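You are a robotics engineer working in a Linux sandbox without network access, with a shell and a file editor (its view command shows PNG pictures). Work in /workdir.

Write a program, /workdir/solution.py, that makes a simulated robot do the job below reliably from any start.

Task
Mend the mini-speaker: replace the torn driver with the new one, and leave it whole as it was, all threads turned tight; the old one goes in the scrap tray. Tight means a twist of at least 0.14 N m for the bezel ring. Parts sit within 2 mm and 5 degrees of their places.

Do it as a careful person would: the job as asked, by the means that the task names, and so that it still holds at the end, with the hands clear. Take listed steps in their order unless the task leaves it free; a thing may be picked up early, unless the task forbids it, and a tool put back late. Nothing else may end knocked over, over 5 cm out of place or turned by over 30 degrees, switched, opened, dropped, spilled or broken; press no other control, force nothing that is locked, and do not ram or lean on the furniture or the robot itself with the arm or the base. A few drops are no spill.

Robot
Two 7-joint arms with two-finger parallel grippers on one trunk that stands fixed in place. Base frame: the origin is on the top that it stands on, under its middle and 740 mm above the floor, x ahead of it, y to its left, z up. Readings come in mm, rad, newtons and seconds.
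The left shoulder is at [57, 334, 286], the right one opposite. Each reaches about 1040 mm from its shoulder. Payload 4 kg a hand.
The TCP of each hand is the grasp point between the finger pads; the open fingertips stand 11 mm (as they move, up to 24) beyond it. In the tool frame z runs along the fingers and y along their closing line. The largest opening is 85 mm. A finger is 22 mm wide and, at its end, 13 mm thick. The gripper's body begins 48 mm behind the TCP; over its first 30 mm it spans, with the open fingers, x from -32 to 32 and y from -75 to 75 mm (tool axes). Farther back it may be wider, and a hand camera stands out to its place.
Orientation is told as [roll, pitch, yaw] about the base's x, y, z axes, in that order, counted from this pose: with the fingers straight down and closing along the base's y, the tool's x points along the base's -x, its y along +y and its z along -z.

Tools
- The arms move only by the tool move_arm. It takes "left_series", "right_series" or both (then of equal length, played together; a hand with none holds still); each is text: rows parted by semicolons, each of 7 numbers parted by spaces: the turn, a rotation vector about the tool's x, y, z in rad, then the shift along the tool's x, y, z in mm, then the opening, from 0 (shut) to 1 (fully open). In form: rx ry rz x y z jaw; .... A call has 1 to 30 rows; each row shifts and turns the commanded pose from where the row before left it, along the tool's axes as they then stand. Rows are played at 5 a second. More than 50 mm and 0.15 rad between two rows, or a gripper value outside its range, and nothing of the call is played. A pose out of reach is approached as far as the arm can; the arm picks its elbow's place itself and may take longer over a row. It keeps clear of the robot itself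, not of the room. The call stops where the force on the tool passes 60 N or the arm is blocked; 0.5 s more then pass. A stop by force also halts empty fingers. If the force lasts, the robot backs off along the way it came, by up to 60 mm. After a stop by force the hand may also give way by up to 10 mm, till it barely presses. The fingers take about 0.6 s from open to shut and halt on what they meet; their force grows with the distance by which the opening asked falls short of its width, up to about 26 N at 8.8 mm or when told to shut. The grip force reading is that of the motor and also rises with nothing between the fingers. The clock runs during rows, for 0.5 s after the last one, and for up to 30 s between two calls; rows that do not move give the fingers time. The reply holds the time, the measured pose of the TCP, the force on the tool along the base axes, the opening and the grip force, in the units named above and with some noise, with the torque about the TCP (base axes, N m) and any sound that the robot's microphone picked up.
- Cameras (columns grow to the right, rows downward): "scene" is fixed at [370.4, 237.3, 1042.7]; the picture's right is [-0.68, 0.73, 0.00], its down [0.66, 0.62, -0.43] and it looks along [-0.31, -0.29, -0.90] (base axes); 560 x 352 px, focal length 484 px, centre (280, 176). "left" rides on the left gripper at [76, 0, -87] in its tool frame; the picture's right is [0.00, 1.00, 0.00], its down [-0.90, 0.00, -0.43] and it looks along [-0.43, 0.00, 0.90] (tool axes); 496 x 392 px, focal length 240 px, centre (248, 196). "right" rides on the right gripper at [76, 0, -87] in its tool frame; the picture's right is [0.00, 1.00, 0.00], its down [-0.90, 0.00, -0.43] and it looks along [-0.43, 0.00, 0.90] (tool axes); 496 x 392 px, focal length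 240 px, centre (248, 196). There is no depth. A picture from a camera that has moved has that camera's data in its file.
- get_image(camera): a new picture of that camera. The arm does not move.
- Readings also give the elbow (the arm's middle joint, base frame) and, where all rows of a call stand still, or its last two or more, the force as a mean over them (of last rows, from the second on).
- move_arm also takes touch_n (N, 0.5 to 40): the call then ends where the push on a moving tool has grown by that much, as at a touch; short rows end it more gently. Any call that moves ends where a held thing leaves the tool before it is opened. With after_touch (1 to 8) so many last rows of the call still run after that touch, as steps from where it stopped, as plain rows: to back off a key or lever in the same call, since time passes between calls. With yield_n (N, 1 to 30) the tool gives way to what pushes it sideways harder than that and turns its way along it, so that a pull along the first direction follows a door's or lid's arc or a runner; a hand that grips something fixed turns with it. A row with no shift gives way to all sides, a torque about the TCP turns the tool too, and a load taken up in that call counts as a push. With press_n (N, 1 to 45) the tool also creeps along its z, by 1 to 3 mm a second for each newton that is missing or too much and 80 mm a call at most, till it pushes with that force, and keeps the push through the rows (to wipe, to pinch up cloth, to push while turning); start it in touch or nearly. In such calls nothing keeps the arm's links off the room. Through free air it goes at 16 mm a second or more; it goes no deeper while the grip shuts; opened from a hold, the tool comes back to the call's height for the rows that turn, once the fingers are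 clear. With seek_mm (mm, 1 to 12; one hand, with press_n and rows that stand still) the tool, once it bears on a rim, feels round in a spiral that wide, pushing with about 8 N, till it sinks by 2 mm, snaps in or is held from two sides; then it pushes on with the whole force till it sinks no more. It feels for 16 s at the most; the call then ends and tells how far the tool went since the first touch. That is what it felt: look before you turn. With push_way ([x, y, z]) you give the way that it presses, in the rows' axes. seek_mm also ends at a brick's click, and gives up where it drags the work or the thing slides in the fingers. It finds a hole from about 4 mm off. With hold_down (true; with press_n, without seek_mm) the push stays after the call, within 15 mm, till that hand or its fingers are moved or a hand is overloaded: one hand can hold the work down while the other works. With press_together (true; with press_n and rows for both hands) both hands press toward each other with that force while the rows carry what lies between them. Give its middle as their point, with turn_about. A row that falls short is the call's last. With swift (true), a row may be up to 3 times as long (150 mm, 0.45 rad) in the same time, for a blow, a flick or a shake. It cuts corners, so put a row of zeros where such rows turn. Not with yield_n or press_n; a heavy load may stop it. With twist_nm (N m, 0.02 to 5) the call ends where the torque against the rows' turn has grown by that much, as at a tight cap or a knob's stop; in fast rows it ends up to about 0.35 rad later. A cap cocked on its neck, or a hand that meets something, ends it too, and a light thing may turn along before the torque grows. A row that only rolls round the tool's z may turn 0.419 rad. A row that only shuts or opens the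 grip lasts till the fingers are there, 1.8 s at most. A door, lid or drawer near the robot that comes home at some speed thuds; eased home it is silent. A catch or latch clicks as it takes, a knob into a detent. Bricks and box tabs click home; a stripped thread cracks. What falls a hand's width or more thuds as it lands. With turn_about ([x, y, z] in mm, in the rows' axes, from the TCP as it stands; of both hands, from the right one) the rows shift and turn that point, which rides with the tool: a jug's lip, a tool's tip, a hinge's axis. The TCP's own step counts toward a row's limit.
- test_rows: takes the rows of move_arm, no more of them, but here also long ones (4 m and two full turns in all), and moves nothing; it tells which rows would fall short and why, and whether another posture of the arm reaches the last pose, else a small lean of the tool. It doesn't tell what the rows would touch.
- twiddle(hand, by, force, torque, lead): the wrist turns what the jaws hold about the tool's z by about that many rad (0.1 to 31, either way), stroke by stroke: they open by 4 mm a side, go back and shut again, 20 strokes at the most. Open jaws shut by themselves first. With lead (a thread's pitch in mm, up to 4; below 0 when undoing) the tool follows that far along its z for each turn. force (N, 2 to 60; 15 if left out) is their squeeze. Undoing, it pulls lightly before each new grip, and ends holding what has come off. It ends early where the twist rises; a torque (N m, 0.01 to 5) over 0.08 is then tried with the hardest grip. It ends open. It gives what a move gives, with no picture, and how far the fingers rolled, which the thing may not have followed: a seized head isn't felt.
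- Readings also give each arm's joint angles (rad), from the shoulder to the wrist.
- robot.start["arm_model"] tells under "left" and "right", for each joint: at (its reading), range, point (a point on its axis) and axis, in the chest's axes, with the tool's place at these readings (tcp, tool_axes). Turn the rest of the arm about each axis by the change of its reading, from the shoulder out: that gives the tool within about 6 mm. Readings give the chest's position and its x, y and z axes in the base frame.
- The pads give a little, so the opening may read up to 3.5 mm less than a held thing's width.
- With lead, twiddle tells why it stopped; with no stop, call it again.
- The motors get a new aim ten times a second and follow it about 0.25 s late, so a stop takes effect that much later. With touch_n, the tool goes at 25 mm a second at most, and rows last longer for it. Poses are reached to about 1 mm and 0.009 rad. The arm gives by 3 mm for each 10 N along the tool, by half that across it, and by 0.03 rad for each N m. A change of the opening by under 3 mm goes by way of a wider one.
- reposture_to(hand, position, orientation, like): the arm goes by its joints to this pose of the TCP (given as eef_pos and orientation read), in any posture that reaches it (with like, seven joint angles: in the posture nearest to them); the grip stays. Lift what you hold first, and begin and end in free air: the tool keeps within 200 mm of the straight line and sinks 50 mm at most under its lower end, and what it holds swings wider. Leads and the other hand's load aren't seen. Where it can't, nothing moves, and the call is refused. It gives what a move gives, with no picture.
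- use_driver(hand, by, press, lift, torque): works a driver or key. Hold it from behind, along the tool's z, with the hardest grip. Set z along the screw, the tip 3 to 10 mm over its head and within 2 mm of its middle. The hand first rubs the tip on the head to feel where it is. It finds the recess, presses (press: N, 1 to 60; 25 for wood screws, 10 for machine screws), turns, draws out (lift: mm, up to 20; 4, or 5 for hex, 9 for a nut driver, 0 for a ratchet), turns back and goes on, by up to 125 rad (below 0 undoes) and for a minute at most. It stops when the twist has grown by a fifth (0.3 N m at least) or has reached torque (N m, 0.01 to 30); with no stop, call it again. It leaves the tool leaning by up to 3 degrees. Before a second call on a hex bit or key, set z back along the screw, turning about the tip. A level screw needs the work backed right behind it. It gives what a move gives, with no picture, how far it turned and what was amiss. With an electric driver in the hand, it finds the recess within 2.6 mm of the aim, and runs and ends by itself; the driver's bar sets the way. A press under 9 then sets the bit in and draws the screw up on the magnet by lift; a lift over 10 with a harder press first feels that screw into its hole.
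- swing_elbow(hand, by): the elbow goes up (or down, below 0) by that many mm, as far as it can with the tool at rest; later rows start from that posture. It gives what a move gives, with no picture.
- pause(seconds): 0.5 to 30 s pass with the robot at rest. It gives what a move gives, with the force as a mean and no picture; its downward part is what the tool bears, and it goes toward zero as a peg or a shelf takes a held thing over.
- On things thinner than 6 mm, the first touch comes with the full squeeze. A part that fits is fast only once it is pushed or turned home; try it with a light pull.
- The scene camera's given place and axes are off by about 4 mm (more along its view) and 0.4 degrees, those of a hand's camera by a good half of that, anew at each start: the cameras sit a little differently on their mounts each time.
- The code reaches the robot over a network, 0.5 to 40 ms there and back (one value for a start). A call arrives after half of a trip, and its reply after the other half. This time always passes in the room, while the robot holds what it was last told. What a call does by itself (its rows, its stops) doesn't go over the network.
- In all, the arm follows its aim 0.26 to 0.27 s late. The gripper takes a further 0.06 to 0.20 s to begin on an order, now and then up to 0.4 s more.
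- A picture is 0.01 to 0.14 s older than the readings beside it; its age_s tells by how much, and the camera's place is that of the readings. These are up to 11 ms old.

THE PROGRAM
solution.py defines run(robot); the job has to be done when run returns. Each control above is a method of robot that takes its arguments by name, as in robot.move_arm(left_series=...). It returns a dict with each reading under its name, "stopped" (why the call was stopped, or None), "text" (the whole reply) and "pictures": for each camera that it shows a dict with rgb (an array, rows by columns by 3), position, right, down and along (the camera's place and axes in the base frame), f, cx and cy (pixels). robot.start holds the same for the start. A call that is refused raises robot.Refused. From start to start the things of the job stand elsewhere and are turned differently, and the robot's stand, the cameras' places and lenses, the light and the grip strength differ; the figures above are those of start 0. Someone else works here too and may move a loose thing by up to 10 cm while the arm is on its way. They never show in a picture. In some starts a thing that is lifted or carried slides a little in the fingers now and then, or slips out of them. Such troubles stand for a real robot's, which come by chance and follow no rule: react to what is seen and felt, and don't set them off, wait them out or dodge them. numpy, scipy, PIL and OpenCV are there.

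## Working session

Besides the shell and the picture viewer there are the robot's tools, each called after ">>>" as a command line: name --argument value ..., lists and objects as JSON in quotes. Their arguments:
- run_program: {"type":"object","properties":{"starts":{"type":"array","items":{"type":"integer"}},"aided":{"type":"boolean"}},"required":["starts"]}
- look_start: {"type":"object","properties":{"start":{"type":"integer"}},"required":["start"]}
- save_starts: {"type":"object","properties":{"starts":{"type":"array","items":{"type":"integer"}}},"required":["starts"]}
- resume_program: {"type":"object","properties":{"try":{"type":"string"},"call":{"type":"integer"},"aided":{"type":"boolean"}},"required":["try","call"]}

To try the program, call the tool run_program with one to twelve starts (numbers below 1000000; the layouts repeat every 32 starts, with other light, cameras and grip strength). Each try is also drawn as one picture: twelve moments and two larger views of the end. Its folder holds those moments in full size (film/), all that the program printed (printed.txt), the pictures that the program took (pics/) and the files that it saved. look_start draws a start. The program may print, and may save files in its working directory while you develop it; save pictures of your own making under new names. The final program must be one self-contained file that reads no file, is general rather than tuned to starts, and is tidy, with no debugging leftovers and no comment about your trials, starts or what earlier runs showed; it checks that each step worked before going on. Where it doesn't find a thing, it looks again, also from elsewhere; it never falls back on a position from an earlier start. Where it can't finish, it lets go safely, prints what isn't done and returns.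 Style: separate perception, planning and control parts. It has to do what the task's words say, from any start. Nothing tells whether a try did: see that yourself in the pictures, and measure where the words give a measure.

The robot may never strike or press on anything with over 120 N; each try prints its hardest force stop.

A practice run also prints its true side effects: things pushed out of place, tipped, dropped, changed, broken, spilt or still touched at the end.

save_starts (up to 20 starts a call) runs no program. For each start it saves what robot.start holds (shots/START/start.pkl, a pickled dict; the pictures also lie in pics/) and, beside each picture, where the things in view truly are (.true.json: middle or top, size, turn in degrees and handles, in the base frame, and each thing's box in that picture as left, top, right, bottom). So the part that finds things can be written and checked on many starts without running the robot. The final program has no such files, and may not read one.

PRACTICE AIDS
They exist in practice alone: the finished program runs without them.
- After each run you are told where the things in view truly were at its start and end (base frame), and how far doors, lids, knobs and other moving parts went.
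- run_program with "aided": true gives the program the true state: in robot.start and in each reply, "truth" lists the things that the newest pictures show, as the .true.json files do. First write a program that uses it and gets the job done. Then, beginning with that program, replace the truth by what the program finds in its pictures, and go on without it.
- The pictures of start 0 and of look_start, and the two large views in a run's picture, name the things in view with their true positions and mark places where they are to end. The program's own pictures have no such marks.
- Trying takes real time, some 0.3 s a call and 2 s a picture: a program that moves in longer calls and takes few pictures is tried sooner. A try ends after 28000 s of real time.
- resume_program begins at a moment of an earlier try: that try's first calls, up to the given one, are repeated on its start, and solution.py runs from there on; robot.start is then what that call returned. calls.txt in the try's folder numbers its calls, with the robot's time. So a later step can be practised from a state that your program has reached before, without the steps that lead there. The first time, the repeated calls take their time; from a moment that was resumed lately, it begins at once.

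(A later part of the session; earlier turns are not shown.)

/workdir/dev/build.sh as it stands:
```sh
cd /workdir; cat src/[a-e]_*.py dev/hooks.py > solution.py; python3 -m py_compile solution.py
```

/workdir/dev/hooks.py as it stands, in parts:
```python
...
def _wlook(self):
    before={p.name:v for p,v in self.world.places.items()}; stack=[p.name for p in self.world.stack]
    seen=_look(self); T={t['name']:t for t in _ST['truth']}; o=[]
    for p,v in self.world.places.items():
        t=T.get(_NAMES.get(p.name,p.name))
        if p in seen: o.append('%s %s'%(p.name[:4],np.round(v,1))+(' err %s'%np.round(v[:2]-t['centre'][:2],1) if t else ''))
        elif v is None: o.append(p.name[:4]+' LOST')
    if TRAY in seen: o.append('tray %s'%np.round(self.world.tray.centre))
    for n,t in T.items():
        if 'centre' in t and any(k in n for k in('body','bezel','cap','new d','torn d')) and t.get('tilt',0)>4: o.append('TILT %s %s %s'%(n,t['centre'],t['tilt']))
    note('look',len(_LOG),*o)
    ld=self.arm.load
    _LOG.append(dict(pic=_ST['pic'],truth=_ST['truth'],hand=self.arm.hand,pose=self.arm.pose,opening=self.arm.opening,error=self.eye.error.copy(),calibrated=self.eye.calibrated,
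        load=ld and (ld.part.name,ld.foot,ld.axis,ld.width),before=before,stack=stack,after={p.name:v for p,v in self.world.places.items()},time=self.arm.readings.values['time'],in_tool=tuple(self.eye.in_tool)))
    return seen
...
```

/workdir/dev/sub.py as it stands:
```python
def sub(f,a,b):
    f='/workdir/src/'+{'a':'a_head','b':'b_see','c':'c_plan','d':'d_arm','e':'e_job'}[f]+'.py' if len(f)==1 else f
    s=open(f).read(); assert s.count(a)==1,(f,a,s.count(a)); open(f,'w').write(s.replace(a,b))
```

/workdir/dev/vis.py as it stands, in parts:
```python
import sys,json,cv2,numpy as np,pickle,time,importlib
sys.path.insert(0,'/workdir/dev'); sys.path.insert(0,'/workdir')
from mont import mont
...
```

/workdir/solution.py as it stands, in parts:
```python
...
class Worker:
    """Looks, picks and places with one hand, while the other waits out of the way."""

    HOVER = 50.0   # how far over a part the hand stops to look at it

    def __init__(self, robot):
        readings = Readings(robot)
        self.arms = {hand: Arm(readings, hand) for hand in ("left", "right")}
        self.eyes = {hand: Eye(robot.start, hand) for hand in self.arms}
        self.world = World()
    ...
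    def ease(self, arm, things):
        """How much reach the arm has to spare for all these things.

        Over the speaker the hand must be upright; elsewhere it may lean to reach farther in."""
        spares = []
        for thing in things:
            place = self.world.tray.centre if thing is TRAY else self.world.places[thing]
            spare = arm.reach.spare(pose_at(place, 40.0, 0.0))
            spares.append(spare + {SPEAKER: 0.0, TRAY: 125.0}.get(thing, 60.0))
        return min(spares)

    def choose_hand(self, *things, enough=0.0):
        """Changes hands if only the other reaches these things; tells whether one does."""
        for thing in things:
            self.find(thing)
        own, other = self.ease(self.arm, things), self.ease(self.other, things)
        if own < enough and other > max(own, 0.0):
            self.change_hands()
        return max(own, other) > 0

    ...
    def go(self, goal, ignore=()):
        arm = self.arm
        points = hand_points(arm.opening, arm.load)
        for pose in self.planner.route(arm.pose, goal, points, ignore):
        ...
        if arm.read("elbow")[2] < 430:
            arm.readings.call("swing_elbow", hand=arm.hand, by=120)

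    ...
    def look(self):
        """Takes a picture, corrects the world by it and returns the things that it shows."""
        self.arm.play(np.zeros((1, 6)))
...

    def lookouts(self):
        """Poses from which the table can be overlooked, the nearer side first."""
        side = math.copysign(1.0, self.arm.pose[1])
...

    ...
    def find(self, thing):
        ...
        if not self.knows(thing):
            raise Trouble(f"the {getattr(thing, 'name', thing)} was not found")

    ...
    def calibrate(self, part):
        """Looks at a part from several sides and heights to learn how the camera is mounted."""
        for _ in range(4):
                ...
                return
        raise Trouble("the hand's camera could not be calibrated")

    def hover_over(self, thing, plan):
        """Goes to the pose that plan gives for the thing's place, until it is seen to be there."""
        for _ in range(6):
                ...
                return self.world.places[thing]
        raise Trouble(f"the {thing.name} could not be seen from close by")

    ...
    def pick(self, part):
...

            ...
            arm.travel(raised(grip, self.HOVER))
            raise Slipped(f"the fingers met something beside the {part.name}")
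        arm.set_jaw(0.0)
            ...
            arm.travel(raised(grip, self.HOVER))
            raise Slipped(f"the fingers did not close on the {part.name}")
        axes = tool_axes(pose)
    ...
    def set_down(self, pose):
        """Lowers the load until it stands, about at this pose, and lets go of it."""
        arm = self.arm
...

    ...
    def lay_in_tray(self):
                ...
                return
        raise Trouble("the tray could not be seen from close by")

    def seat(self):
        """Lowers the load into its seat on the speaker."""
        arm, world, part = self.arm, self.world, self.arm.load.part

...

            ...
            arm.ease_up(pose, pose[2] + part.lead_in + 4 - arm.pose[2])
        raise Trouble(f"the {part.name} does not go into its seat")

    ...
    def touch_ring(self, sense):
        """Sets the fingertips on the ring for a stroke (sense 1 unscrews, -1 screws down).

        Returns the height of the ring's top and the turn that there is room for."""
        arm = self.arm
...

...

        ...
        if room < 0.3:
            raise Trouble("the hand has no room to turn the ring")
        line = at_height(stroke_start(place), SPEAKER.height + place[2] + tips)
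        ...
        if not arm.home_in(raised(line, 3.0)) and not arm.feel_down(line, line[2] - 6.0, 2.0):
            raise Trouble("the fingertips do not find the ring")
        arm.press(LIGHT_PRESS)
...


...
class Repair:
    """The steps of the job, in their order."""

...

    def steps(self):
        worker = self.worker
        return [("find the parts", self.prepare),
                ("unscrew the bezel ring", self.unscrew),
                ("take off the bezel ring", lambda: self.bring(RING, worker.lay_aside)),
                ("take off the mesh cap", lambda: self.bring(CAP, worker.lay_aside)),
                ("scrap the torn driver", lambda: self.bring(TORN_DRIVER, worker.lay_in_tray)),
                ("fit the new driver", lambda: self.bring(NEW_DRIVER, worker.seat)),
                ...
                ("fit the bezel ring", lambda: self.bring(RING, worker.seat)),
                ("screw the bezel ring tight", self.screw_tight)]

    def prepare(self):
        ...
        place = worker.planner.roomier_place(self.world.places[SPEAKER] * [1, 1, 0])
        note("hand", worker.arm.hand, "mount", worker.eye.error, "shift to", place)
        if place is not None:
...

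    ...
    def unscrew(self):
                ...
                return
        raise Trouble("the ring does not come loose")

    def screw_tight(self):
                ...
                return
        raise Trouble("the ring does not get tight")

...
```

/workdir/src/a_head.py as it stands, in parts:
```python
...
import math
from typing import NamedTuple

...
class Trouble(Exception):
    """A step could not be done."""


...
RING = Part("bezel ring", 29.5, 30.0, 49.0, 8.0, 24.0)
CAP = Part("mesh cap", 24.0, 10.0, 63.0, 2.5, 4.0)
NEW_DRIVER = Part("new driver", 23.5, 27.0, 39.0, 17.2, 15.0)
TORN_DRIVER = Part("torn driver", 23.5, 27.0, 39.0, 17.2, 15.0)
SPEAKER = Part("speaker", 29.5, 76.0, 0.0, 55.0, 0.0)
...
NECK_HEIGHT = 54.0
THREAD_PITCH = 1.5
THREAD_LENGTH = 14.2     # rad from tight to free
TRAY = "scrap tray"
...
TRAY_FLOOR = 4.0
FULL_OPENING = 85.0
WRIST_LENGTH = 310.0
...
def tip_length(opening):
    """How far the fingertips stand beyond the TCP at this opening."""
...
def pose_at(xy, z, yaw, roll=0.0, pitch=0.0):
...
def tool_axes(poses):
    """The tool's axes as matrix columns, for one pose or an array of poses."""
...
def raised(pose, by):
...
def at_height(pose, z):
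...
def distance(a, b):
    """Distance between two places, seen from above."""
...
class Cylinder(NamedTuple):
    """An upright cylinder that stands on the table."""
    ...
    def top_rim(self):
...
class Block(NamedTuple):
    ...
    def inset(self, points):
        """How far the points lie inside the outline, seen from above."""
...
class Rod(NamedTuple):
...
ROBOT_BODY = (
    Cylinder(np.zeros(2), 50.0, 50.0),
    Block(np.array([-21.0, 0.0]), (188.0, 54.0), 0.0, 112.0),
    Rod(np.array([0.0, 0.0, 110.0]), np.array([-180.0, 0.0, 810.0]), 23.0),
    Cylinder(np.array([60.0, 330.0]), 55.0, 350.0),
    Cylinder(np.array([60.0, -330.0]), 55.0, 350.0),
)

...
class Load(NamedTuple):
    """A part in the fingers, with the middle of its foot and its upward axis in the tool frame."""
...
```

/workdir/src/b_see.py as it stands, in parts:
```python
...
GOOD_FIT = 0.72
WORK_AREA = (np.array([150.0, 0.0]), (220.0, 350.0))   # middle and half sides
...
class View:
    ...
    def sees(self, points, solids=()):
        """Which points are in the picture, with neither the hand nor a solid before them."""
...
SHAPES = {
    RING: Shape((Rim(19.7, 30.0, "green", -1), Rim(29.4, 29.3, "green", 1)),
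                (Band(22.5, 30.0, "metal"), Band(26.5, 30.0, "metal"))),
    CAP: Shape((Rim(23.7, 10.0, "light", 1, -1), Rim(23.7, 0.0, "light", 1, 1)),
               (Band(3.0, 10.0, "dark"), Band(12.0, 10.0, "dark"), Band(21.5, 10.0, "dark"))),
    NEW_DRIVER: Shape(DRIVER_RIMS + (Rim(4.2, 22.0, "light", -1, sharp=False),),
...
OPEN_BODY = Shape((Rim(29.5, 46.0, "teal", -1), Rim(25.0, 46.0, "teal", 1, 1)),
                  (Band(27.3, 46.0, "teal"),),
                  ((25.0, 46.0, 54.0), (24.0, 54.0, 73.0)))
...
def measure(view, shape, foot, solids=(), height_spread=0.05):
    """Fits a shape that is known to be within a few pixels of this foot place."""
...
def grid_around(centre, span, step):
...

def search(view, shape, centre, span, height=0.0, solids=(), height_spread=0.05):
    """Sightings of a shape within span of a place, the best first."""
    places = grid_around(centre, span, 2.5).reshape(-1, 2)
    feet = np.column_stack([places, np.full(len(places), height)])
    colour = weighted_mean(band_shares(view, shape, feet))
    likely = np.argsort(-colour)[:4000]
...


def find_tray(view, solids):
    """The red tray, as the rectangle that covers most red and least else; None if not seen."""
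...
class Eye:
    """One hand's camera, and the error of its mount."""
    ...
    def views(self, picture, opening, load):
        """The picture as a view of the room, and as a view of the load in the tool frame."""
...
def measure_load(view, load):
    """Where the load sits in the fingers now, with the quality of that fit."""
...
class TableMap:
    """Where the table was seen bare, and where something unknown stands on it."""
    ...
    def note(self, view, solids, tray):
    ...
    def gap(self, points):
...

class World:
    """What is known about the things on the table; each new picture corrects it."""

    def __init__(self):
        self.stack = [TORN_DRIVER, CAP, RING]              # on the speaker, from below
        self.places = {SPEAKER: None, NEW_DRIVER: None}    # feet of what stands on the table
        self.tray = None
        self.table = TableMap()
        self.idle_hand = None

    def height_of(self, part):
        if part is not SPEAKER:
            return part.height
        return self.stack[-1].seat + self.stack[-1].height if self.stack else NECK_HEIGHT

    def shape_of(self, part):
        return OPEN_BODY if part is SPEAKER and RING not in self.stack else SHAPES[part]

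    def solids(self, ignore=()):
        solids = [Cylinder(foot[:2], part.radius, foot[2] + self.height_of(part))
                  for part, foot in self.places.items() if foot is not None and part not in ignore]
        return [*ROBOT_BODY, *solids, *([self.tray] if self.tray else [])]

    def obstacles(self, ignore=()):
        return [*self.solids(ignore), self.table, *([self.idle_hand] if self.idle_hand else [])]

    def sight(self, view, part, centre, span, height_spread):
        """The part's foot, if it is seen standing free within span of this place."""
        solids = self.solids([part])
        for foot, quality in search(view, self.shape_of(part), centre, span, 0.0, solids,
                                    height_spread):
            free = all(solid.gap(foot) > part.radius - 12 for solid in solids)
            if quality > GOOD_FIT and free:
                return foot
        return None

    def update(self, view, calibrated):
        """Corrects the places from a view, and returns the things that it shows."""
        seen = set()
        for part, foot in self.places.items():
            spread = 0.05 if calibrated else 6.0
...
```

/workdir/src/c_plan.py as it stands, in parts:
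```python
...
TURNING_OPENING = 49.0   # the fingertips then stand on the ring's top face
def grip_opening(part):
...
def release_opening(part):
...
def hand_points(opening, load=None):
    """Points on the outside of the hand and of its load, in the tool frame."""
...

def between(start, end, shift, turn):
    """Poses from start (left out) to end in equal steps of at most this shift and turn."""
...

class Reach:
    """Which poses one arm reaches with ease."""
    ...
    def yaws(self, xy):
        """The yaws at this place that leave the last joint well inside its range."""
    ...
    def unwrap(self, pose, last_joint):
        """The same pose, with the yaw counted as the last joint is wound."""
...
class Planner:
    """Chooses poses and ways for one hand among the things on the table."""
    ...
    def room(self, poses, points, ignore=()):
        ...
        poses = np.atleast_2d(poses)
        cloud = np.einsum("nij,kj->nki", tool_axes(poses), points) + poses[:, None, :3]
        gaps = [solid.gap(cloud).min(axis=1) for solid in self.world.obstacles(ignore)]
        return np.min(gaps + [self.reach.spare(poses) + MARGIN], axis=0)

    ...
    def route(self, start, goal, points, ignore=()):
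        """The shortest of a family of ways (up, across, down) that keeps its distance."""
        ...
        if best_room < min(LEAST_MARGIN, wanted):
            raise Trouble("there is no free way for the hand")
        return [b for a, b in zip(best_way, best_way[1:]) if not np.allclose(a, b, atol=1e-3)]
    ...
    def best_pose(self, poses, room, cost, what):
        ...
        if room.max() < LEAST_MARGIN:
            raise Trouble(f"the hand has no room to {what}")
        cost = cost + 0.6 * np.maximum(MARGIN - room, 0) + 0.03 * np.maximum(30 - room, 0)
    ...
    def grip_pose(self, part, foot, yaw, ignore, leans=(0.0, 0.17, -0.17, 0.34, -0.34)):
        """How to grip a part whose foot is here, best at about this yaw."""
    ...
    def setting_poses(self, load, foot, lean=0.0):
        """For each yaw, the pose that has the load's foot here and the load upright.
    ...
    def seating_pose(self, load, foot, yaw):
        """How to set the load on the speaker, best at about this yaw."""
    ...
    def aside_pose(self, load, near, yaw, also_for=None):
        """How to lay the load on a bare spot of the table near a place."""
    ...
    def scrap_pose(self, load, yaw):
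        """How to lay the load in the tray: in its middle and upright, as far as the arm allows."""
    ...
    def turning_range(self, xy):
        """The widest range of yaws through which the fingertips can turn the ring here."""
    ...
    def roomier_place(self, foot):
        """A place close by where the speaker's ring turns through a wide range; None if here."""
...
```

```bash
cd /workdir && cat > /tmp/ed.py <<'EOF'
import sys; sys.path.insert(0,'/workdir/dev')
from sub import sub
sub('a','''    """A step could not be done."""
''','''    """The job cannot go on."""


class Setback(Trouble):
    """A step failed in a way that another try can mend."""
''')
sub('a','''    Cylinder(np.array([60.0, 330.0]), 55.0, 350.0),
    Cylinder(np.array([60.0, -330.0]), 55.0, 350.0),
''','''    Cylinder(np.array([57.0, 334.0]), 62.0, 380.0),
    Cylinder(np.array([57.0, -334.0]), 62.0, 380.0),
''')
# ---- perception
sub('b','''def search(view, shape, centre, span, height=0.0, solids=(), height_spread=0.05):
    """Sightings of a shape within span of a place, the best first."""
    places = grid_around(centre, span, 2.5).reshape(-1, 2)
    feet = np.column_stack([places, np.full(len(places), height)])
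''','''def search(view, shape, feet, solids=(), height_spread=0.05):
    """Sightings of a shape at or near any of these foot places, the best first."""
''')
s=open('/workdir/src/b_see.py').read()
s=s[:s.index('class World:')]+'''class World:
    """What is known about the things on the table; each new picture corrects it."""

    def __init__(self):
        self.stack = [TORN_DRIVER, CAP, RING]              # on the speaker, from below
        self.places = {SPEAKER: None, NEW_DRIVER: None}    # feet of the loose things, if known
        self.tray = None
        self.table = TableMap()
        self.idle_arm = []

    def height_of(self, part):
        if part is not SPEAKER:
            return part.height
        return self.stack[-1].seat + self.stack[-1].height if self.stack else NECK_HEIGHT

    def shape_of(self, part):
        return OPEN_BODY if part is SPEAKER and RING not in self.stack else SHAPES[part]

    def solids(self, ignore=()):
        solids = [Cylinder(foot[:2], part.radius, foot[2] + self.height_of(part))
                  for part, foot in self.places.items() if foot is not None and part not in ignore]
        return [*ROBOT_BODY, *solids, *([self.tray] if self.tray else [])]

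    def obstacles(self, ignore=()):
        return [*self.solids(ignore), self.table, *self.idle_arm]

    def in_tray(self, part):
        foot = self.places.get(part)
        return foot is not None and self.tray is not None and self.tray.inset(foot) > 15

    def floor(self, centre, span):
        """Places on the table or in the tray, within span of a centre."""
        places = grid_around(centre, span, 2.5).reshape(-1, 2)
        inside = self.tray.inset(places) > 0 if self.tray else np.zeros(len(places))
        return np.column_stack([places, TRAY_FLOOR * inside])

    def sight(self, view, part, feet, height_spread):
        """The part's foot, if it is seen standing free near one of these places."""
        solids = self.solids([part])
        for foot, quality in search(view, self.shape_of(part), feet, solids, height_spread):
            free = all(solid.gap(foot) > part.radius - 12 for solid in solids)
            if quality > GOOD_FIT and free:
                return foot
        return None

    def seated(self, view, part):
        """Where the part's foot is from its seat on the speaker, if it is seen about there."""
        seat = np.append(self.places[SPEAKER][:2], part.seat)
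        foot, quality = measure(view, SHAPES[part], seat, self.solids([SPEAKER]), 1.5)
        return foot - seat if quality > GOOD_FIT else None

    def follow(self, view, part, height_spread):
        """Corrects a part's place from a view, and tells whether it shows there."""
        foot = self.places[part]
        if foot is not None:
            top = Cylinder(foot, part.radius, foot[2] + self.height_of(part)).top_rim()
            in_sight = view.sees(top, self.solids([part])).mean()
            if in_sight < 0.3:
                return False
            foot = self.sight(view, part, self.floor(foot, 10.0), height_spread)
            if foot is None and in_sight < 0.9:
                return False
        if foot is None:
            foot = self.sight(view, part, self.floor(*WORK_AREA), height_spread)
        self.places[part] = foot
        return foot is not None

    def fell_back(self, view, part):
        """Whether a lost part shows in its seat on the speaker."""
        if self.places[SPEAKER] is None or self.height_of(SPEAKER) > part.seat + part.lead_in + 1:
            return False
        offset = self.seated(view, part)
        return offset is not None and np.linalg.norm(offset) < 3.0

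    def update(self, view, calibrated):
        """Corrects the places from a view, and returns the things that it shows."""
        seen = set()
        for part in [part for part, foot in self.places.items() if foot is None]:
            if part is not SPEAKER and self.fell_back(view, part):
                self.stack.append(part)
                del self.places[part]
        tray = find_tray(view, [solid for solid in self.solids() if solid is not self.tray])
        if tray:
            self.tray = tray
            seen.add(TRAY)
        for part in self.places:
            on_thread = part is SPEAKER and RING in self.stack
            if self.follow(view, part, 6.0 if not calibrated else 2.0 if on_thread else 0.05):
                seen.add(part)
        self.table.note(view, self.solids(), self.tray)
        return seen
'''
open('/workdir/src/b_see.py','w').write(s)
# ---- planning
sub('c','''def between(start''','''# The arm keeps clear of the robot itself as if the fingers were always wide open.
OPEN_FINGERS = np.array([[x, side * y, z] for side in (-1, 1) for x in (-12, 12)
                         for y, z in ((56, 10), (66, -27), (75, -42), (75, -78))], float)


def between(start''')
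sub('c','''        cloud = np.einsum("nij,kj->nki", tool_axes(poses), points) + poses[:, None, :3]
        gaps = [solid.gap(cloud).min(axis=1) for solid in self.world.obstacles(ignore)]
''','''        cloud, fingers = (np.einsum("nij,kj->nki", tool_axes(poses), some) + poses[:, None, :3]
                          for some in (points, OPEN_FINGERS))
        gaps = [solid.gap(cloud).min(axis=1) for solid in self.world.obstacles(ignore)]
        gaps += [solid.gap(fingers).min(axis=1) for solid in ROBOT_BODY
                 if not isinstance(solid, Block)]
''')
sub('c','''        cost = np.linalg.norm(spots - near[:2], axis=1) + 2.5 * np.maximum(50 - space, 0) \\
            + np.maximum(50 - spare, 0)
''','''        from_robot = np.min([solid.gap(feet) for solid in ROBOT_BODY], axis=0)
        cost = np.linalg.norm(spots - near[:2], axis=1) + 2.5 * np.maximum(50 - space, 0) \\
            + np.maximum(50 - spare, 0) + np.maximum(120 - from_robot, 0)
''')
sub('c','''            raise Trouble("there is no free way for the hand")''','''            raise Setback("there is no free way for the hand")''')
sub('c','''            raise Trouble(f"the hand has no room to {what}")''','''            raise Setback(f"the hand has no room to {what}")''')
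EOF
python3 /tmp/ed.py
cat > src/d_arm.py <<'EOF'


# =============================================================================
# Control
# =============================================================================

STIFFNESS = 2.5   # N for each mm that the tool is sent into what it touches


class Readings:
    """Makes the robot's calls and keeps their newest readings."""

    def __init__(self, robot):
        self.robot = robot
        self.values = dict(robot.start)

    def call(self, name, **arguments):
        reply = getattr(self.robot, name)(**arguments)
        self.values.update(reply)
        return reply["stopped"]


class Arm:
    """Moves one arm and its fingers."""

    def __init__(self, readings, hand):
        self.readings = readings
        self.hand = hand
        self.reach = Reach(readings.robot.start, hand)
        self.jaw = FULL_OPENING   # the opening that is asked for
        self.resisted = False     # whether the last turn ended at its twist

    def read(self, name):
        return self.readings.values[f"{self.hand}_{name}"]

    @property
    def pose(self):
        pose = np.array([*self.read("eef_pos"), *self.read("orientation")], float)
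        return self.reach.unwrap(pose, self.read("joint angles")[6])

    @property
    def opening(self):
        return self.read("width")

    @property
    def push(self):
        """The force with which the tool bears on what is under it."""
        return self.read("wrist_force")[2]

    def solids(self):
        pose, elbow = self.pose, np.array(self.read("elbow"), float)
        along = tool_axes(pose)[:, 2]
        return [Rod(self.reach.shoulder, elbow, 65.0),
                Rod(pose[:3] - 80 * along, pose[:3] - WRIST_LENGTH * along, 95.0)]

    def play(self, steps, **options):
        """Plays steps (turn and shift in the tool's axes); tells why they were stopped, if so."""
        jaw = min(self.jaw / FULL_OPENING, 1.0)
        rows = [" ".join(f"{value:.4f}" for value in (*step, jaw)) for step in steps]
        for first in range(0, len(rows), 30):
            series = {f"{self.hand}_series": "; ".join(rows[first:first + 30])}
            stopped = self.readings.call("move_arm", **series, **options)
            if stopped:
                return stopped
        return None

    def rest(self, rows=1):
        self.play(np.zeros((rows, 6)))

    def set_jaw(self, opening):
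        self.jaw = opening
        self.rest()

    def weight(self):
        self.rest(6)
        return -self.push

    def move(self, goal, shift=40.0, **options):
        """Goes straight to the goal; tells why it was stopped, if so."""
        start = self.pose
        poses = np.vstack([start, between(start, goal, shift, 0.14)])
        axes = tool_axes(poses)
        turns = Rotation.from_matrix(axes[:-1].transpose(0, 2, 1) @ axes[1:]).as_rotvec()
        shifts = np.einsum("nji,nj->ni", axes[:-1], np.diff(poses[:, :3], axis=0))
        return self.play(np.hstack([turns, shifts]), **options)

    def travel(self, goal, shift=40.0):
        """Goes to the goal through free air and makes sure that it got there."""
        for _ in range(3):
            if self.move(goal, shift):
                raise Setback(f"the {self.hand} arm was stopped on its way")
            error = self.pose - goal
            if np.linalg.norm(error[:3]) < 7 and np.abs(error[3:]).max() < 0.04:
                return
        raise Setback(f"the {self.hand} arm cannot reach where it should")

    def nudge(self, goal, **options):
        """A short move to the goal's height. Errors as small as the arm's own scatter are
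        corrected only in part, since correcting them fully would add to that scatter."""
        pose = self.pose
        error = goal - pose
        across = np.clip(np.linalg.norm(error[:2]) / 2.0, 0.3, 1.0)
        turning = np.clip(np.linalg.norm(error[3:]) / 0.025, 0.3, 1.0)
        return self.move(pose + error * [across, across, 1.0, *[turning] * 3], 3.5, **options)

    def home_in(self, goal, tolerance=0.6):
        """Corrects the pose until it is right; tells whether it touched something."""
        for _ in range(8):
            if np.linalg.norm((self.pose - goal) * [1, 1, 0.4, 25, 25, 5]) < tolerance:
                break
            if self.nudge(goal, touch_n=4):
                return True
        return False

    def feel_down(self, line, lowest, step=3.0):
        """Sinks along the vertical through a pose until it touches; tells whether it did."""
        for _ in range(math.ceil((self.pose[2] - lowest) / step) + 4):
            if self.pose[2] < lowest + 0.7:
                return False
            goal = at_height(line, max(self.pose[2] - step, lowest))
            if self.nudge(goal, touch_n=3) or self.push > 3:
                return True
        raise Setback(f"the {self.hand} arm cannot sink")

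    def ease_up(self, line, rise):
        """Rises along the vertical through a pose, in steps that keep close to it."""
        for z in np.linspace(0, rise, math.ceil(rise / 6) + 1)[1:] + self.pose[2]:
            if self.nudge(at_height(line, z)):
                raise Setback(f"the {self.hand} hand was stopped as it rose")

    def press(self, force):
        """Bears down with about this force, by pushing against the arm's own give."""
        for _ in range(4):
            missing = force - self.push
            if abs(missing) < 2.0:
                break
            rows = math.ceil(abs(missing) / STIFFNESS / 2)
            self.play([[0, 0, 0, 0, 0, missing / STIFFNESS / rows]] * rows)

    def lift_off(self):
        """Takes the fingertips off what they press on."""
        clear = self.pose[2] + 12.0
        for _ in range(4):
            rise = max(self.push, 0.0) / STIFFNESS + clear - self.pose[2]
            if rise < 3.0:
                break
            rows = math.ceil(rise / 4)
            self.play([[0, 0, 0, 0, 0, -rise / rows]] * rows)

    def turn(self, angle, step, twist=None):
        """Turns about the vertical as a ring on its thread does; returns how far it got."""
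        if abs(angle) < 0.05:
            return 0.0
        before, rows = self.pose[5], math.ceil(abs(angle) / step)
        row = [0, 0, -angle / rows, 0, 0, -angle / rows * THREAD_PITCH / (2 * math.pi)]
        stopped = self.play([row] * rows, **({"twist_nm": twist} if twist else {}))
        self.resisted = bool(stopped) and "torque" in stopped
        return self.pose[5] - before

    def picture(self):
        return self.readings.robot.get_image(camera=self.hand)["pictures"][self.hand]
EOF
cat > src/e_job.py <<'EOF'


class Worker:
    """Looks, picks and places with one hand, while the other waits out of the way."""

    HOVER = 50.0   # how far over a part the hand stops to look at it

    def __init__(self, robot):
        readings = Readings(robot)
        self.arms = {hand: Arm(readings, hand) for hand in ("left", "right")}
        self.eyes = {hand: Eye(robot.start, hand) for hand in self.arms}
        self.world = World()
        self.load = self.view = self.load_view = None
        self.take(max(self.arms.values(), key=lambda arm: arm.reach.side * arm.pose[1]))

    # ----- choosing the hand

    def take(self, arm):
        self.arm, self.eye = arm, self.eyes[arm.hand]
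        self.other = next(other for other in self.arms.values() if other is not arm)
        self.planner = Planner(arm.reach, self.world)
        self.world.idle_arm = self.other.solids()

    def change_hands(self):
        side = self.arm.reach.side
        self.go(pose_at((420.0, 300.0 * side), 420.0, side * math.pi / 2))
        self.take(self.other)

    def ease(self, arm, things):
        """How much reach the arm has to spare for all these things.

        Over the speaker the hand must be upright; elsewhere it may lean to reach farther in."""
        spares = []
        for thing in things:
            place = self.world.tray.centre if thing is TRAY else self.world.places[thing]
            spare = arm.reach.spare(pose_at(place, 40.0, 0.0))
            spares.append(spare + {SPEAKER: 0.0, TRAY: 125.0}.get(thing, 60.0))
        return min(spares)

    def choose_hand(self, *things, enough=0.0):
        """Changes hands if only the other reaches these things; tells whether one does."""
        self.find(*things)
        own, other = self.ease(self.arm, things), self.ease(self.other, things)
        if own < enough and other > max(own, 0.0):
            self.change_hands()
        return max(own, other) > 0

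    # ----- moving and looking

    def go(self, goal, ignore=()):
        arm = self.arm
        points = hand_points(arm.opening, self.load)
        for pose in self.planner.route(arm.pose, goal, points, ignore):
            arm.travel(pose, 30.0 if self.load else 40.0)
            self.check_grip()
        if arm.read("elbow")[2] < 430:
            arm.readings.call("swing_elbow", hand=arm.hand, by=120)

    def check_grip(self):
        if self.load and self.arm.opening < self.load.width - 12:
            part, self.load = self.load.part, None
            self.world.places[part] = None
            raise Setback(f"the {part.name} slipped from the fingers")

    def look(self):
        """Takes a picture, corrects the world by it and returns the things that it shows."""
        self.arm.rest()
        self.check_grip()
        self.view, self.load_view = self.eye.views(self.arm.picture(), self.arm.opening, self.load)
        return self.world.update(self.view, self.eye.calibrated)

    def lookouts(self):
        """Poses from which the table can be overlooked, the nearer side first."""
        side = math.copysign(1.0, self.arm.pose[1])
        yaw = 0.3 * self.arm.reach.side
        return [pose_at((x, side * y), z, yaw, pitch=pitch) for x, y, z, pitch in
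                ((250, 110, 315, 0.5), (250, -110, 315, 0.5), (330, 0, 320, 0.3),
                 (170, 0, 260, 0.4))]

    def missing(self, things):
        places = {**self.world.places, TRAY: self.world.tray}
        return [thing for thing in things if thing in places and places[thing] is None]

    def find(self, *things):
        """Looks for things from one lookout after the other, until their places are known."""
        for lookout in self.lookouts():
            if not self.missing(things):
                return
            self.go(lookout)
            self.look()
        for thing in self.missing(things):
            raise Setback(f"the {getattr(thing, 'name', thing)} was not found")

    def survey(self):
        self.change_hands()
        for lookout in self.lookouts()[:2]:
            self.go(lookout)
            self.look()

    def calibrate(self, part):
        """Looks at a part from several sides and heights to learn how the camera is mounted."""
        if self.eye.calibrated:
            return
        sightings = []
        for rise, share in ((115, 0.0), (115, 1.0), (45, 1.0), (45, 0.5), (45, 0.0)):
            self.find(part)
            foot = self.world.places[part]
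            poses = np.array([pose_at(foot, self.world.height_of(part) + rise, yaw)
                              for yaw in self.arm.reach.yaws(foot)])
            poses = poses[self.planner.room(poses, hand_points(self.arm.opening)) > 6]
            if len(poses):
                self.go(poses[round(share * (len(poses) - 1))])
                if part in self.look():
                    sightings.append((self.view, self.world.places[part]))
        if len(sightings) < 3 or not self.eye.calibrate(sightings, self.world.shape_of(part), 0.0,
                                                        self.world.solids([part])):
            raise Setback("the hand's camera could not be calibrated")
        self.look()

    def hover_over(self, thing, plan):
        """Goes to the pose that plan gives for the thing's place, until it is seen to be there."""
        for _ in range(4):
            self.find(thing)
            place = self.world.places[thing]
            self.go(plan(place))
            if thing not in self.look():
                self.world.places[thing] = None
            elif distance(self.world.places[thing], place) < 6:
                return self.world.places[thing]
        raise Setback(f"the {thing.name} could not be seen from close by")

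    # ----- picking

    def pick(self, part):
        """Grips a part, on the speaker or where it stands, and lifts it clear."""
        arm, world = self.arm, self.world
        seated = part in world.stack
        holder = SPEAKER if seated else part
        leans = (0.0,) if holder is SPEAKER else (0.0, 0.17, -0.17, 0.34, -0.34)
        self.calibrate(holder)

        def foot_at(place):
            return np.append(place[:2], part.seat if holder is SPEAKER else place[2])

        def grip_at(place):
            return self.planner.grip_pose(part, foot_at(place), arm.pose[5], [holder], leans)

        arm.set_jaw(grip_opening(part))
        place = self.hover_over(holder, lambda place: raised(grip_at(place), self.HOVER))
        grip = grip_at(place)
        self.go(raised(grip, self.HOVER))
        if arm.move(raised(grip, 3.0), touch_n=5) or arm.home_in(grip):
            raise Setback(f"the fingers met something beside the {part.name}")
        arm.set_jaw(0.0)
        if abs(arm.opening - 2 * part.radius) > 3.5:
            arm.set_jaw(grip_opening(part))
            raise Setback(f"the fingers did not close on the {part.name}")
        axes = tool_axes(arm.pose)
        foot = (foot_at(place) - arm.pose[:3]) @ axes
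        self.load = Load(part, foot * [1, 0, 1], axes[2] * [1, 0, 1], arm.opening)
        if seated:
            world.stack.remove(part)
        else:
            del world.places[part]
        arm.ease_up(grip, 6.0)
        note("picked", part.name, arm.opening, "weight", arm.weight())
        if seated:
            arm.ease_up(grip, part.lead_in - 2)
        self.check_grip()

    # ----- placing

    def let_go(self):
        """Opens the fingers around the load; returns where its foot then is."""
        arm, load = self.arm, self.load
        arm.set_jaw(release_opening(load.part))
        self.load = None
        return arm.pose[:3] + tool_axes(arm.pose) @ load.foot

    def draw_off(self, part, pose):
        """Draws the open fingers up from a part, and looks at it."""
        self.arm.ease_up(pose, part.height - part.tips + 2)
        self.arm.travel(raised(pose, self.HOVER))
        return self.look()

    def set_down(self, pose):
        """Lowers the load until it stands, about at this pose, and lets go of it."""
        arm, part = self.arm, self.load.part
        self.go(raised(pose, 12.0))
        touched = arm.feel_down(pose, pose[2] - 5.0, step=4.0)
        self.check_grip()
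        note("set down", part.name, arm.pose[2] - pose[2], touched)
        self.world.places[part] = self.let_go()
        if part not in self.draw_off(part, pose):
            self.world.places[part] = None

    def lay_aside(self, also_for=None):
        self.set_down(self.planner.aside_pose(self.load, self.arm.pose, self.arm.pose[5], also_for))

    def lay_in_tray(self):
        world = self.world
        for _ in range(4):
            self.find(TRAY)
            before = world.tray
            pose = self.planner.scrap_pose(self.load, self.arm.pose[5])
            self.go(raised(pose, 75.0))
            if TRAY not in self.look():
                world.tray = None
            elif distance(world.tray.centre, before.centre) < 8:
                self.set_down(pose)
                return
        raise Setback("the tray could not be seen from close by")

    def seat(self):
        """Lowers the load into its seat on the speaker."""
        arm, world, part = self.arm, self.world, self.load.part

        def pose_over(place):
            foot = np.append(place[:2], part.seat)
            return self.planner.seating_pose(self.load, foot, arm.pose[5])

        rise = 75.0 if part is RING else 55.0
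        place = self.hover_over(SPEAKER, lambda place: raised(pose_over(place), rise))
        load, quality = measure_load(self.load_view, self.load)
        note("load", part.name, self.load.foot, load.foot, self.load.axis, load.axis, quality)
        pose = pose_over(place)
        self.go(raised(pose, part.lead_in + 14), [SPEAKER])
        arm.feel_down(pose, pose[2] + part.lead_in + 2)
        arm.home_in(raised(pose, part.lead_in + 2))
        touched = arm.feel_down(pose, pose[2] - 4.0)
        note("seat", part.name, arm.pose[:3] - pose[:3], arm.push)
        self.check_grip()
        if not touched or arm.pose[2] > pose[2] + (4.5 if part is RING else 1.8):
            arm.ease_up(pose, pose[2] + part.lead_in + 4 - arm.pose[2])
            raise Setback(f"the {part.name} does not go into its seat")
        self.let_go()
        world.stack.append(part)
        self.draw_off(part, pose)
        self.find(SPEAKER)
        note("seated", world.seated(self.view, part))

    def make_room(self):
        """Moves the speaker a little, if the hand has too little room there to turn its ring."""
        arm, world = self.arm, self.world
        self.find(SPEAKER)
        place = self.planner.roomier_place(world.places[SPEAKER] * [1, 1, 0])
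        note("hand", arm.hand, "mount", self.eye.error, "shift to", place)
        if place is not None:
            self.pick(SPEAKER)
            poses = self.planner.setting_poses(self.load, place)
            pose = poses[np.abs(poses[:, 5] - arm.pose[5]).argmin()]
            arm.travel(raised(pose, 5.0), 10.0)
            arm.feel_down(pose, pose[2] - 3.0)
            self.check_grip()
            world.places[SPEAKER] = self.let_go() * [1, 1, 0]
            self.draw_off(SPEAKER, pose)

    def recover(self):
        """After a setback: frees the hand from where it is, and takes a fresh look."""
        arm = self.arm
        try:
            self.check_grip()
        except Setback:
            pass
        arm.travel(at_height(arm.pose, max(arm.pose[2] + 10.0, 150.0)), 15.0)
        if not self.load:
            arm.set_jaw(FULL_OPENING)
        self.look()

    # ----- turning the ring

    def touch_ring(self, sense):
        """Sets the fingertips on the ring for a stroke (sense 1 unscrews, -1 screws down).

        Returns the height of the ring's top and the turn that there is room for."""
        self.choose_hand(SPEAKER)
        self.calibrate(SPEAKER)
        arm, tips = self.arm, tip_length(TURNING_OPENING)

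        def stroke_start(place):
            low, high = self.planner.turning_range(place)
            return pose_at(place, SPEAKER.height + tips + 18.0, low if sense > 0 else high)

        if arm.jaw != TURNING_OPENING:
            arm.set_jaw(TURNING_OPENING)
        place = self.hover_over(SPEAKER, stroke_start)
        room = np.ptp(self.planner.turning_range(place))
        if room < 0.3:
            raise Setback("the hand has no room to turn the ring")
        line = at_height(stroke_start(place), SPEAKER.height + place[2] + tips)
        self.go(raised(line, 15.0), [SPEAKER])
        if not (arm.feel_down(line, line[2] + 4.0, 6.0) or arm.home_in(raised(line, 3.5))
                or arm.feel_down(line, line[2] - 6.0)):
            raise Setback("the fingertips do not find the ring")
        arm.press(LIGHT_PRESS)
        note("ring", place, arm.pose[2] - tips, room, arm.push)
        return arm.pose[2] - tips, room


LIGHT_PRESS = 14.0
FIRM_PRESS = 33.0
SNUG_TWIST = 0.09
TIGHT_TWIST = 0.22


class Repair:
    """The steps of the job, in their order."""

    MOST_SETBACKS = 6

    def __init__(self, robot):
        self.worker = Worker(robot)
        self.world = self.worker.world
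        self.prepared = self.loose = self.tight = False
        self.tight_height = None
        self.unscrewed_by = 0.0

    def open_steps(self):
        """What is still to do, judged from how things now stand."""
        worker, world = self.worker, self.world
        held = worker.load and worker.load.part
        closed = TORN_DRIVER in world.stack
        steps = [
            (not self.prepared, "find the parts", self.prepare),
            (not self.loose, "unscrew the bezel ring", self.unscrew),
            *[(closed and (part in world.stack or part is held), f"take off the {part.name}",
               partial(self.bring, part, None)) for part in (RING, CAP)],
            (NEW_DRIVER not in world.stack and not world.in_tray(TORN_DRIVER),
             "scrap the torn driver", partial(self.bring, TORN_DRIVER, TRAY)),
            *[(closed or part not in world.stack, f"fit the {part.name}",
               partial(self.bring, part, SPEAKER)) for part in (NEW_DRIVER, CAP, RING)],
            (not self.tight, "screw the bezel ring tight", self.screw_tight)]
        return [(name, step) for is_open, name, step in steps if is_open]

    def work(self):
        setbacks = 0
        while self.open_steps():
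            name, step = self.open_steps()[0]
            try:
                step()
                note("done", name)
            except Setback:
                setbacks += 1
                if setbacks > self.MOST_SETBACKS:
                    raise
                self.worker.recover()

    def prepare(self):
        worker = self.worker
        if not self.world.tray:
            worker.survey()
        worker.choose_hand(SPEAKER, NEW_DRIVER, TRAY, enough=25.0)
        worker.calibrate(SPEAKER)
        worker.make_room()
        self.prepared = True

    def bring(self, part, target):
        """Carries a part to the speaker or the tray, or with no target lays it aside."""
        worker = self.worker
        if not worker.load:
            worker.find(part)
            source = SPEAKER if part in self.world.stack else part
            if not worker.choose_hand(source, target or source):
                worker.choose_hand(source)
                worker.pick(part)
                worker.lay_aside(also_for=worker.other.reach)
                return
            worker.pick(part)
        {None: worker.lay_aside, TRAY: worker.lay_in_tray, SPEAKER: worker.seat}[target]()

    def unscrew(self):
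        worker = self.worker
        for _ in range(30):
            height, room = worker.touch_ring(1)
            arm = worker.arm
            self.tight_height = self.tight_height or height
            if height < self.tight_height + 0.3:
                arm.press(FIRM_PRESS)
                self.unscrewed_by = arm.turn(min(room, 0.8), 0.14)
                room -= self.unscrewed_by
                arm.press(LIGHT_PRESS)
            self.unscrewed_by += arm.turn(min(room, THREAD_LENGTH + 0.6 - self.unscrewed_by), 0.2)
            note("turned", self.unscrewed_by, arm.pose[2] - tip_length(TURNING_OPENING), arm.read("moment"))
            arm.lift_off()
            if self.unscrewed_by > THREAD_LENGTH + 0.4:
                self.loose = True
                return
        raise Trouble("the ring does not come loose")

    def screw_tight(self):
        worker, snug, firm_stops = self.worker, False, 0
        for _ in range(14):
            height, room = worker.touch_ring(-1)
            arm = worker.arm
            if snug:
                arm.press(FIRM_PRESS)
                turned = arm.turn(-min(room, 1.0), 0.04, TIGHT_TWIST)
            else:
                turned = arm.turn(-room, 0.2, SNUG_TWIST)
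            note("turned", turned, arm.resisted, arm.read("moment"), height - self.tight_height)
            firm_stops += snug and arm.resisted
            snug = snug or arm.resisted
            arm.lift_off()
            if firm_stops == 2:
                self.tight = True
                return
        raise Trouble("the ring does not get tight")

    def withdraw(self):
        worker = self.worker
        if worker.load:
            worker.lay_aside()
        worker.go(at_height(worker.arm.pose, max(worker.arm.pose[2], 200.0)))
        worker.look()


def run(robot):
    repair = Repair(robot)
    try:
        repair.work()
    except (Trouble, robot.Refused) as trouble:
        undone = "; ".join(name for name, _ in repair.open_steps())
        print(f"Stopped: {trouble}. Not done: {undone}.")
    repair.withdraw()
EOF
sed -i 's/^from typing import NamedTuple/from functools import partial\nfrom typing import NamedTuple/' src/a_head.py
python3 - <<'EOF'
import sys; sys.path.insert(0,'/workdir/dev')
from sub import sub
sub('/workdir/dev/hooks.py','ld=self.arm.load','ld=self.load')
sub('/workdir/dev/hooks.py',"""    for n,t in T.items():
""","""    for n,t in T.items():
        if 'centre' in t and any(k in n for k in('body','bezel','cap','new d','torn d','tray')):
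            c=np.array(t['centre']); old=_T.get(n); _T[n]=c
            if old is not None and np.linalg.norm(c-old)>12 and ('body' in n or 'tray' in n or ('new d' in n and c[2]<20 and old[2]<20)): o.append('MOVED %s %s->%s'%(n,old,c))
            if any(p.name==n and v is None for p,v in self.world.places.items()): o.append('TRUE %s %s'%(n,c))
""")
EOF
sh dev/build.sh; python3 -c "
import pickle;L=pickle.load(open('runs/021_start8/log.pkl','rb'));print(L[28]['truth'][:3])"
```

```text
[{'name': 'mini-speaker body', 'centre': [231.0, -114.0, 270.0], 'size': [59.0, 59.0, 54.0], 'yaw': -33.0, 'tilt': 29, 'foot_top_z': [226.0, 314.0]}, {'name': 'new driver', 'centre': [243.0, -111.0, 292.0], 'size': [47.0, 47.0, 27.0], 'yaw': 178.0, 'tilt': 29, 'foot_top_z': [266.0, 318.0]}, {'name': 'mesh cap', 'centre': [250.0, -109.0, 305.0], 'size': [48.0, 48.0, 10.0], 'yaw': -23.0, 'tilt': 29, 'foot_top_z': [285.0, 326.0]}]
```

>>> run_program --starts '[8,2,3,0,1,4]' --aided true

```text
start 8: the program ran to its end; ended at 420 s after 342 calls; force stops 0; side effects: none; picture: runs/026_start8/film.png
truly, at the start (base frame, mm): mini-speaker body middle [149.0, -36.0, 27.0], turned -46.0 degrees; new driver middle [130.0, -205.0, 14.0], turned 173.0 degrees; mesh cap middle [149.0, -36.0, 68.0], turned -46.0 degrees; bezel ring middle [149.0, -36.0, 61.0], turned -46.0 degrees; torn driver middle [149.0, -36.0, 53.0], turned -46.0 degrees; can scrap top [120.0, 110.0, 4.0], turned -90.0 degrees; leaflet middle [418.0, -31.0, 133.0], turned -87.0 degrees; lid middle [550.0, -480.0, 153.0], turned -70.0 degrees; penetrating oil can middle [550.0, -480.0, 81.0], turned -70.0 degrees; glue bottle middle [550.0, 320.0, 88.0], turned -90.0 degrees
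truly, at the end (base frame, mm): mini-speaker body middle [146.0, -46.0, 27.0], turned -36.0 degrees; new driver middle [130.0, -205.0, 14.0], turned 173.0 degrees; mesh cap middle [240.0, 10.0, 5.0], turned -36.0 degrees; bezel ring middle [241.0, -100.0, 15.0], turned 68.0 degrees; torn driver middle [120.0, 104.0, 18.0], turned -36.0 degrees; can scrap top [120.0, 110.0, 4.0], turned -90.0 degrees; scrap tray middle [120.0, 110.0, 14.0], turned -90.0 degrees; leaflet middle [418.0, -31.0, 133.0], turned -87.0 degrees; lid middle [550.0, -480.0, 153.0], turned -70.0 degrees; cross screwdriver middle [250.0, 369.0, 101.0], turned -90.0 degrees; penetrating oil can middle [550.0, -480.0, 81.0], turned -70.0 degrees
Stopped: the torn driver was not found. Not done: scrap the torn driver; fit the new driver; fit the mesh cap; fit the bezel ring; screw the bezel ring tight.

start 2: the program ran to its end; ended at 39 s after 37 calls; force stops 0; side effects: none; picture: runs/026_start2/film.png
truly, at the start (base frame, mm): mini-speaker body middle [152.0, -214.0, 27.0], turned -71.0 degrees; new driver middle [54.0, -155.0, 14.0], turned -167.0 degrees; mesh cap middle [152.0, -214.0, 68.0], turned -71.0 degrees; bezel ring middle [152.0, -214.0, 61.0], turned -71.0 degrees; torn driver middle [152.0, -214.0, 53.0], turned -71.0 degrees; can scrap top [120.0, 110.0, 4.0], turned -90.0 degrees; leaflet middle [422.0, -28.0, 133.0], turned -71.0 degrees; lid middle [550.0, -480.0, 153.0], turned -70.0 degrees; penetrating oil can middle [550.0, -480.0, 81.0], turned -70.0 degrees; scrap tray middle [120.0, 110.0, 14.0], turned -90.0 degrees
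truly, at the end (base frame, mm): mini-speaker body middle [152.0, -214.0, 27.0], turned -71.0 degrees; new driver middle [54.0, -155.0, 14.0], turned -167.0 degrees; mesh cap middle [152.0, -214.0, 68.0], turned -71.0 degrees; bezel ring middle [152.0, -214.0, 61.0], turned -71.0 degrees; torn driver middle [152.0, -214.0, 53.0], turned -71.0 degrees; can scrap top [120.0, 110.0, 4.0], turned -90.0 degrees; lid middle [550.0, -480.0, 153.0], turned -70.0 degrees; cross screwdriver middle [250.0, 369.0, 101.0], turned -90.0 degrees; leaflet middle [422.0, -28.0, 133.0], turned -71.0 degrees; scrap tray middle [120.0, 110.0, 14.0], turned -90.0 degrees; electric cross screwdriver middle [249.0, 453.0, 159.0], turned -90.0 degrees; penetrating oil can middle [550.0, -480.0, 81.0], turned -70.0 degrees; way bar (green end pushed in: it drives in; red: o middle [244.0, 453.0, 108.0], slid to 5.0 (shut -5.0, open 5.0)
truly, parts that move: way bar (green end pushed in: it drives in; red: o slides from -5 (shut) to 5 (open) mm: 5 at the start, 5 to 5 on the way, 5 at the end
Stopped: there is no free way for the hand. Not done: find the parts; unscrew the bezel ring; take off the bezel ring; take off the mesh cap; scrap the torn driver; fit the new driver; fit the mesh cap; fit the bezel ring; screw the bezel ring tight.

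start 3: the program ran to its end; ended at 410 s after 338 calls; force stops 0; side effects: none; picture: runs/026_start3/film.png
truly, at the start (base frame, mm): mini-speaker body middle [127.0, -137.0, 27.0], turned -114.0 degrees; new driver middle [214.0, -43.0, 14.0], turned 87.0 degrees; mesh cap middle [127.0, -137.0, 68.0], turned -114.0 degrees; bezel ring middle [127.0, -137.0, 61.0], turned -114.0 degrees; torn driver middle [127.0, -137.0, 53.0], turned -114.0 degrees; can scrap top [120.0, 110.0, 4.0], turned -90.0 degrees; lid middle [550.0, -480.0, 153.0], turned -70.0 degrees; leaflet middle [445.0, 13.0, 133.0], turned -106.0 degrees; penetrating oil can middle [550.0, -480.0, 81.0], turned -70.0 degrees; glue bottle middle [550.0, 320.0, 88.0], turned -90.0 degrees
truly, at the end (base frame, mm): mini-speaker body middle [126.0, -140.0, 27.0], turned -112.0 degrees; new driver middle [214.0, -43.0, 14.0], turned 87.0 degrees; mesh cap middle [21.0, -160.0, 5.0], turned -62.0 degrees; bezel ring middle [211.0, -210.0, 15.0], turned -48.0 degrees; torn driver middle [118.0, 107.0, 18.0], turned -147.0 degrees; can scrap top [120.0, 110.0, 4.0], turned -90.0 degrees; scrap tray middle [120.0, 110.0, 14.0], turned -90.0 degrees; leaflet middle [445.0, 13.0, 133.0], turned -106.0 degrees; lid middle [550.0, -480.0, 153.0], turned -70.0 degrees; cross screwdriver middle [250.0, 369.0, 101.0], turned -90.0 degrees; penetrating oil can middle [550.0, -480.0, 81.0], turned -70.0 degrees
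Stopped: the torn driver was not found. Not done: scrap the torn driver; fit the new driver; fit the mesh cap; fit the bezel ring; screw the bezel ring tight.

start 0: the program ran to its end; ended at 438 s after 370 calls; force stops 0; side effects: none; picture: runs/026_start0/film.png
truly, at the start (base frame, mm): mini-speaker body middle [116.0, 34.0, 27.0], turned 92.0 degrees; new driver middle [38.0, 110.0, 14.0], turned -72.0 degrees; mesh cap middle [116.0, 34.0, 68.0], turned 92.0 degrees; bezel ring middle [116.0, 34.0, 61.0], turned 92.0 degrees; torn driver middle [116.0, 34.0, 53.0], turned 92.0 degrees; can scrap top [30.0, -160.0, 4.0], turned 90.0 degrees
truly, at the end (base frame, mm): mini-speaker body middle [137.0, 38.0, 27.0], turned 96.0 degrees; new driver middle [38.0, 110.0, 14.0], turned -72.0 degrees; mesh cap middle [140.0, -50.0, 5.0], turned 156.0 degrees; bezel ring middle [129.0, 139.0, 15.0], turned -111.0 degrees; torn driver middle [34.0, -148.0, 18.0], turned 105.0 degrees; can scrap top [30.0, -160.0, 4.0], turned 90.0 degrees; scrap tray middle [30.0, -160.0, 14.0], turned 90.0 degrees; leaflet middle [-216.0, -76.0, 133.0], turned 87.0 degrees
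Stopped: the torn driver was not found. Not done: scrap the torn driver; fit the new driver; fit the mesh cap; fit the bezel ring; screw the bezel ring tight.

start 1: the program ran to its end; ended at 320 s after 271 calls; force stops 0; side effects: none; picture: runs/026_start1/film.png
truly, at the start (base frame, mm): mini-speaker body middle [108.0, -10.0, 27.0], turned 31.0 degrees; new driver middle [7.0, 211.0, 14.0], turned 72.0 degrees; mesh cap middle [108.0, -10.0, 68.0], turned 31.0 degrees; bezel ring middle [108.0, -10.0, 61.0], turned 31.0 degrees; torn driver middle [108.0, -10.0, 53.0], turned 31.0 degrees; can scrap top [30.0, -160.0, 4.0], turned 90.0 degrees
truly, at the end (base frame, mm): mini-speaker body middle [139.0, -6.0, 27.0], turned 34.0 degrees; new driver middle [7.0, 211.0, 14.0], turned 72.0 degrees; mesh cap middle [140.0, -90.0, 5.0], turned 74.0 degrees; bezel ring middle [119.0, 97.0, 15.0], turned -165.0 degrees; torn driver middle [30.0, -151.0, 18.0], turned 7.0 degrees; can scrap top [30.0, -160.0, 4.0], turned 90.0 degrees
Stopped: the right arm cannot reach where it should. Not done: scrap the torn driver; fit the new driver; fit the mesh cap; fit the bezel ring; screw the bezel ring tight.

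start 4: the program ran to its end; ended at 449 s after 350 calls; force stops 0; side effects: none; picture: runs/026_start4/film.png
truly, at the start (base frame, mm): mini-speaker body middle [145.0, -67.0, 27.0], turned 76.0 degrees; new driver middle [88.0, 56.0, 14.0], turned 126.0 degrees; mesh cap middle [145.0, -67.0, 68.0], turned 76.0 degrees; bezel ring middle [145.0, -67.0, 61.0], turned 76.0 degrees; torn driver middle [145.0, -67.0, 53.0], turned 76.0 degrees; can scrap top [18.0, -133.0, 4.0], turned 94.0 degrees
truly, at the end (base frame, mm): mini-speaker body middle [144.0, -76.0, 27.0], turned 85.0 degrees; new driver middle [88.0, 56.0, 14.0], turned 126.0 degrees; mesh cap middle [159.0, 40.0, 5.0], turned 45.0 degrees; bezel ring middle [140.0, -169.0, 15.0], turned 116.0 degrees; torn driver middle [19.0, -132.0, 18.0], turned 84.0 degrees; can scrap top [18.0, -133.0, 4.0], turned 94.0 degrees; scrap tray middle [18.0, -133.0, 14.0], turned 94.0 degrees; leaflet middle [-241.0, -59.0, 133.0], turned 77.0 degrees
Stopped: the torn driver was not found. Not done: scrap the torn driver; fit the new driver; fit the mesh cap; fit the bezel ring; screw the bezel ring tight.
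```

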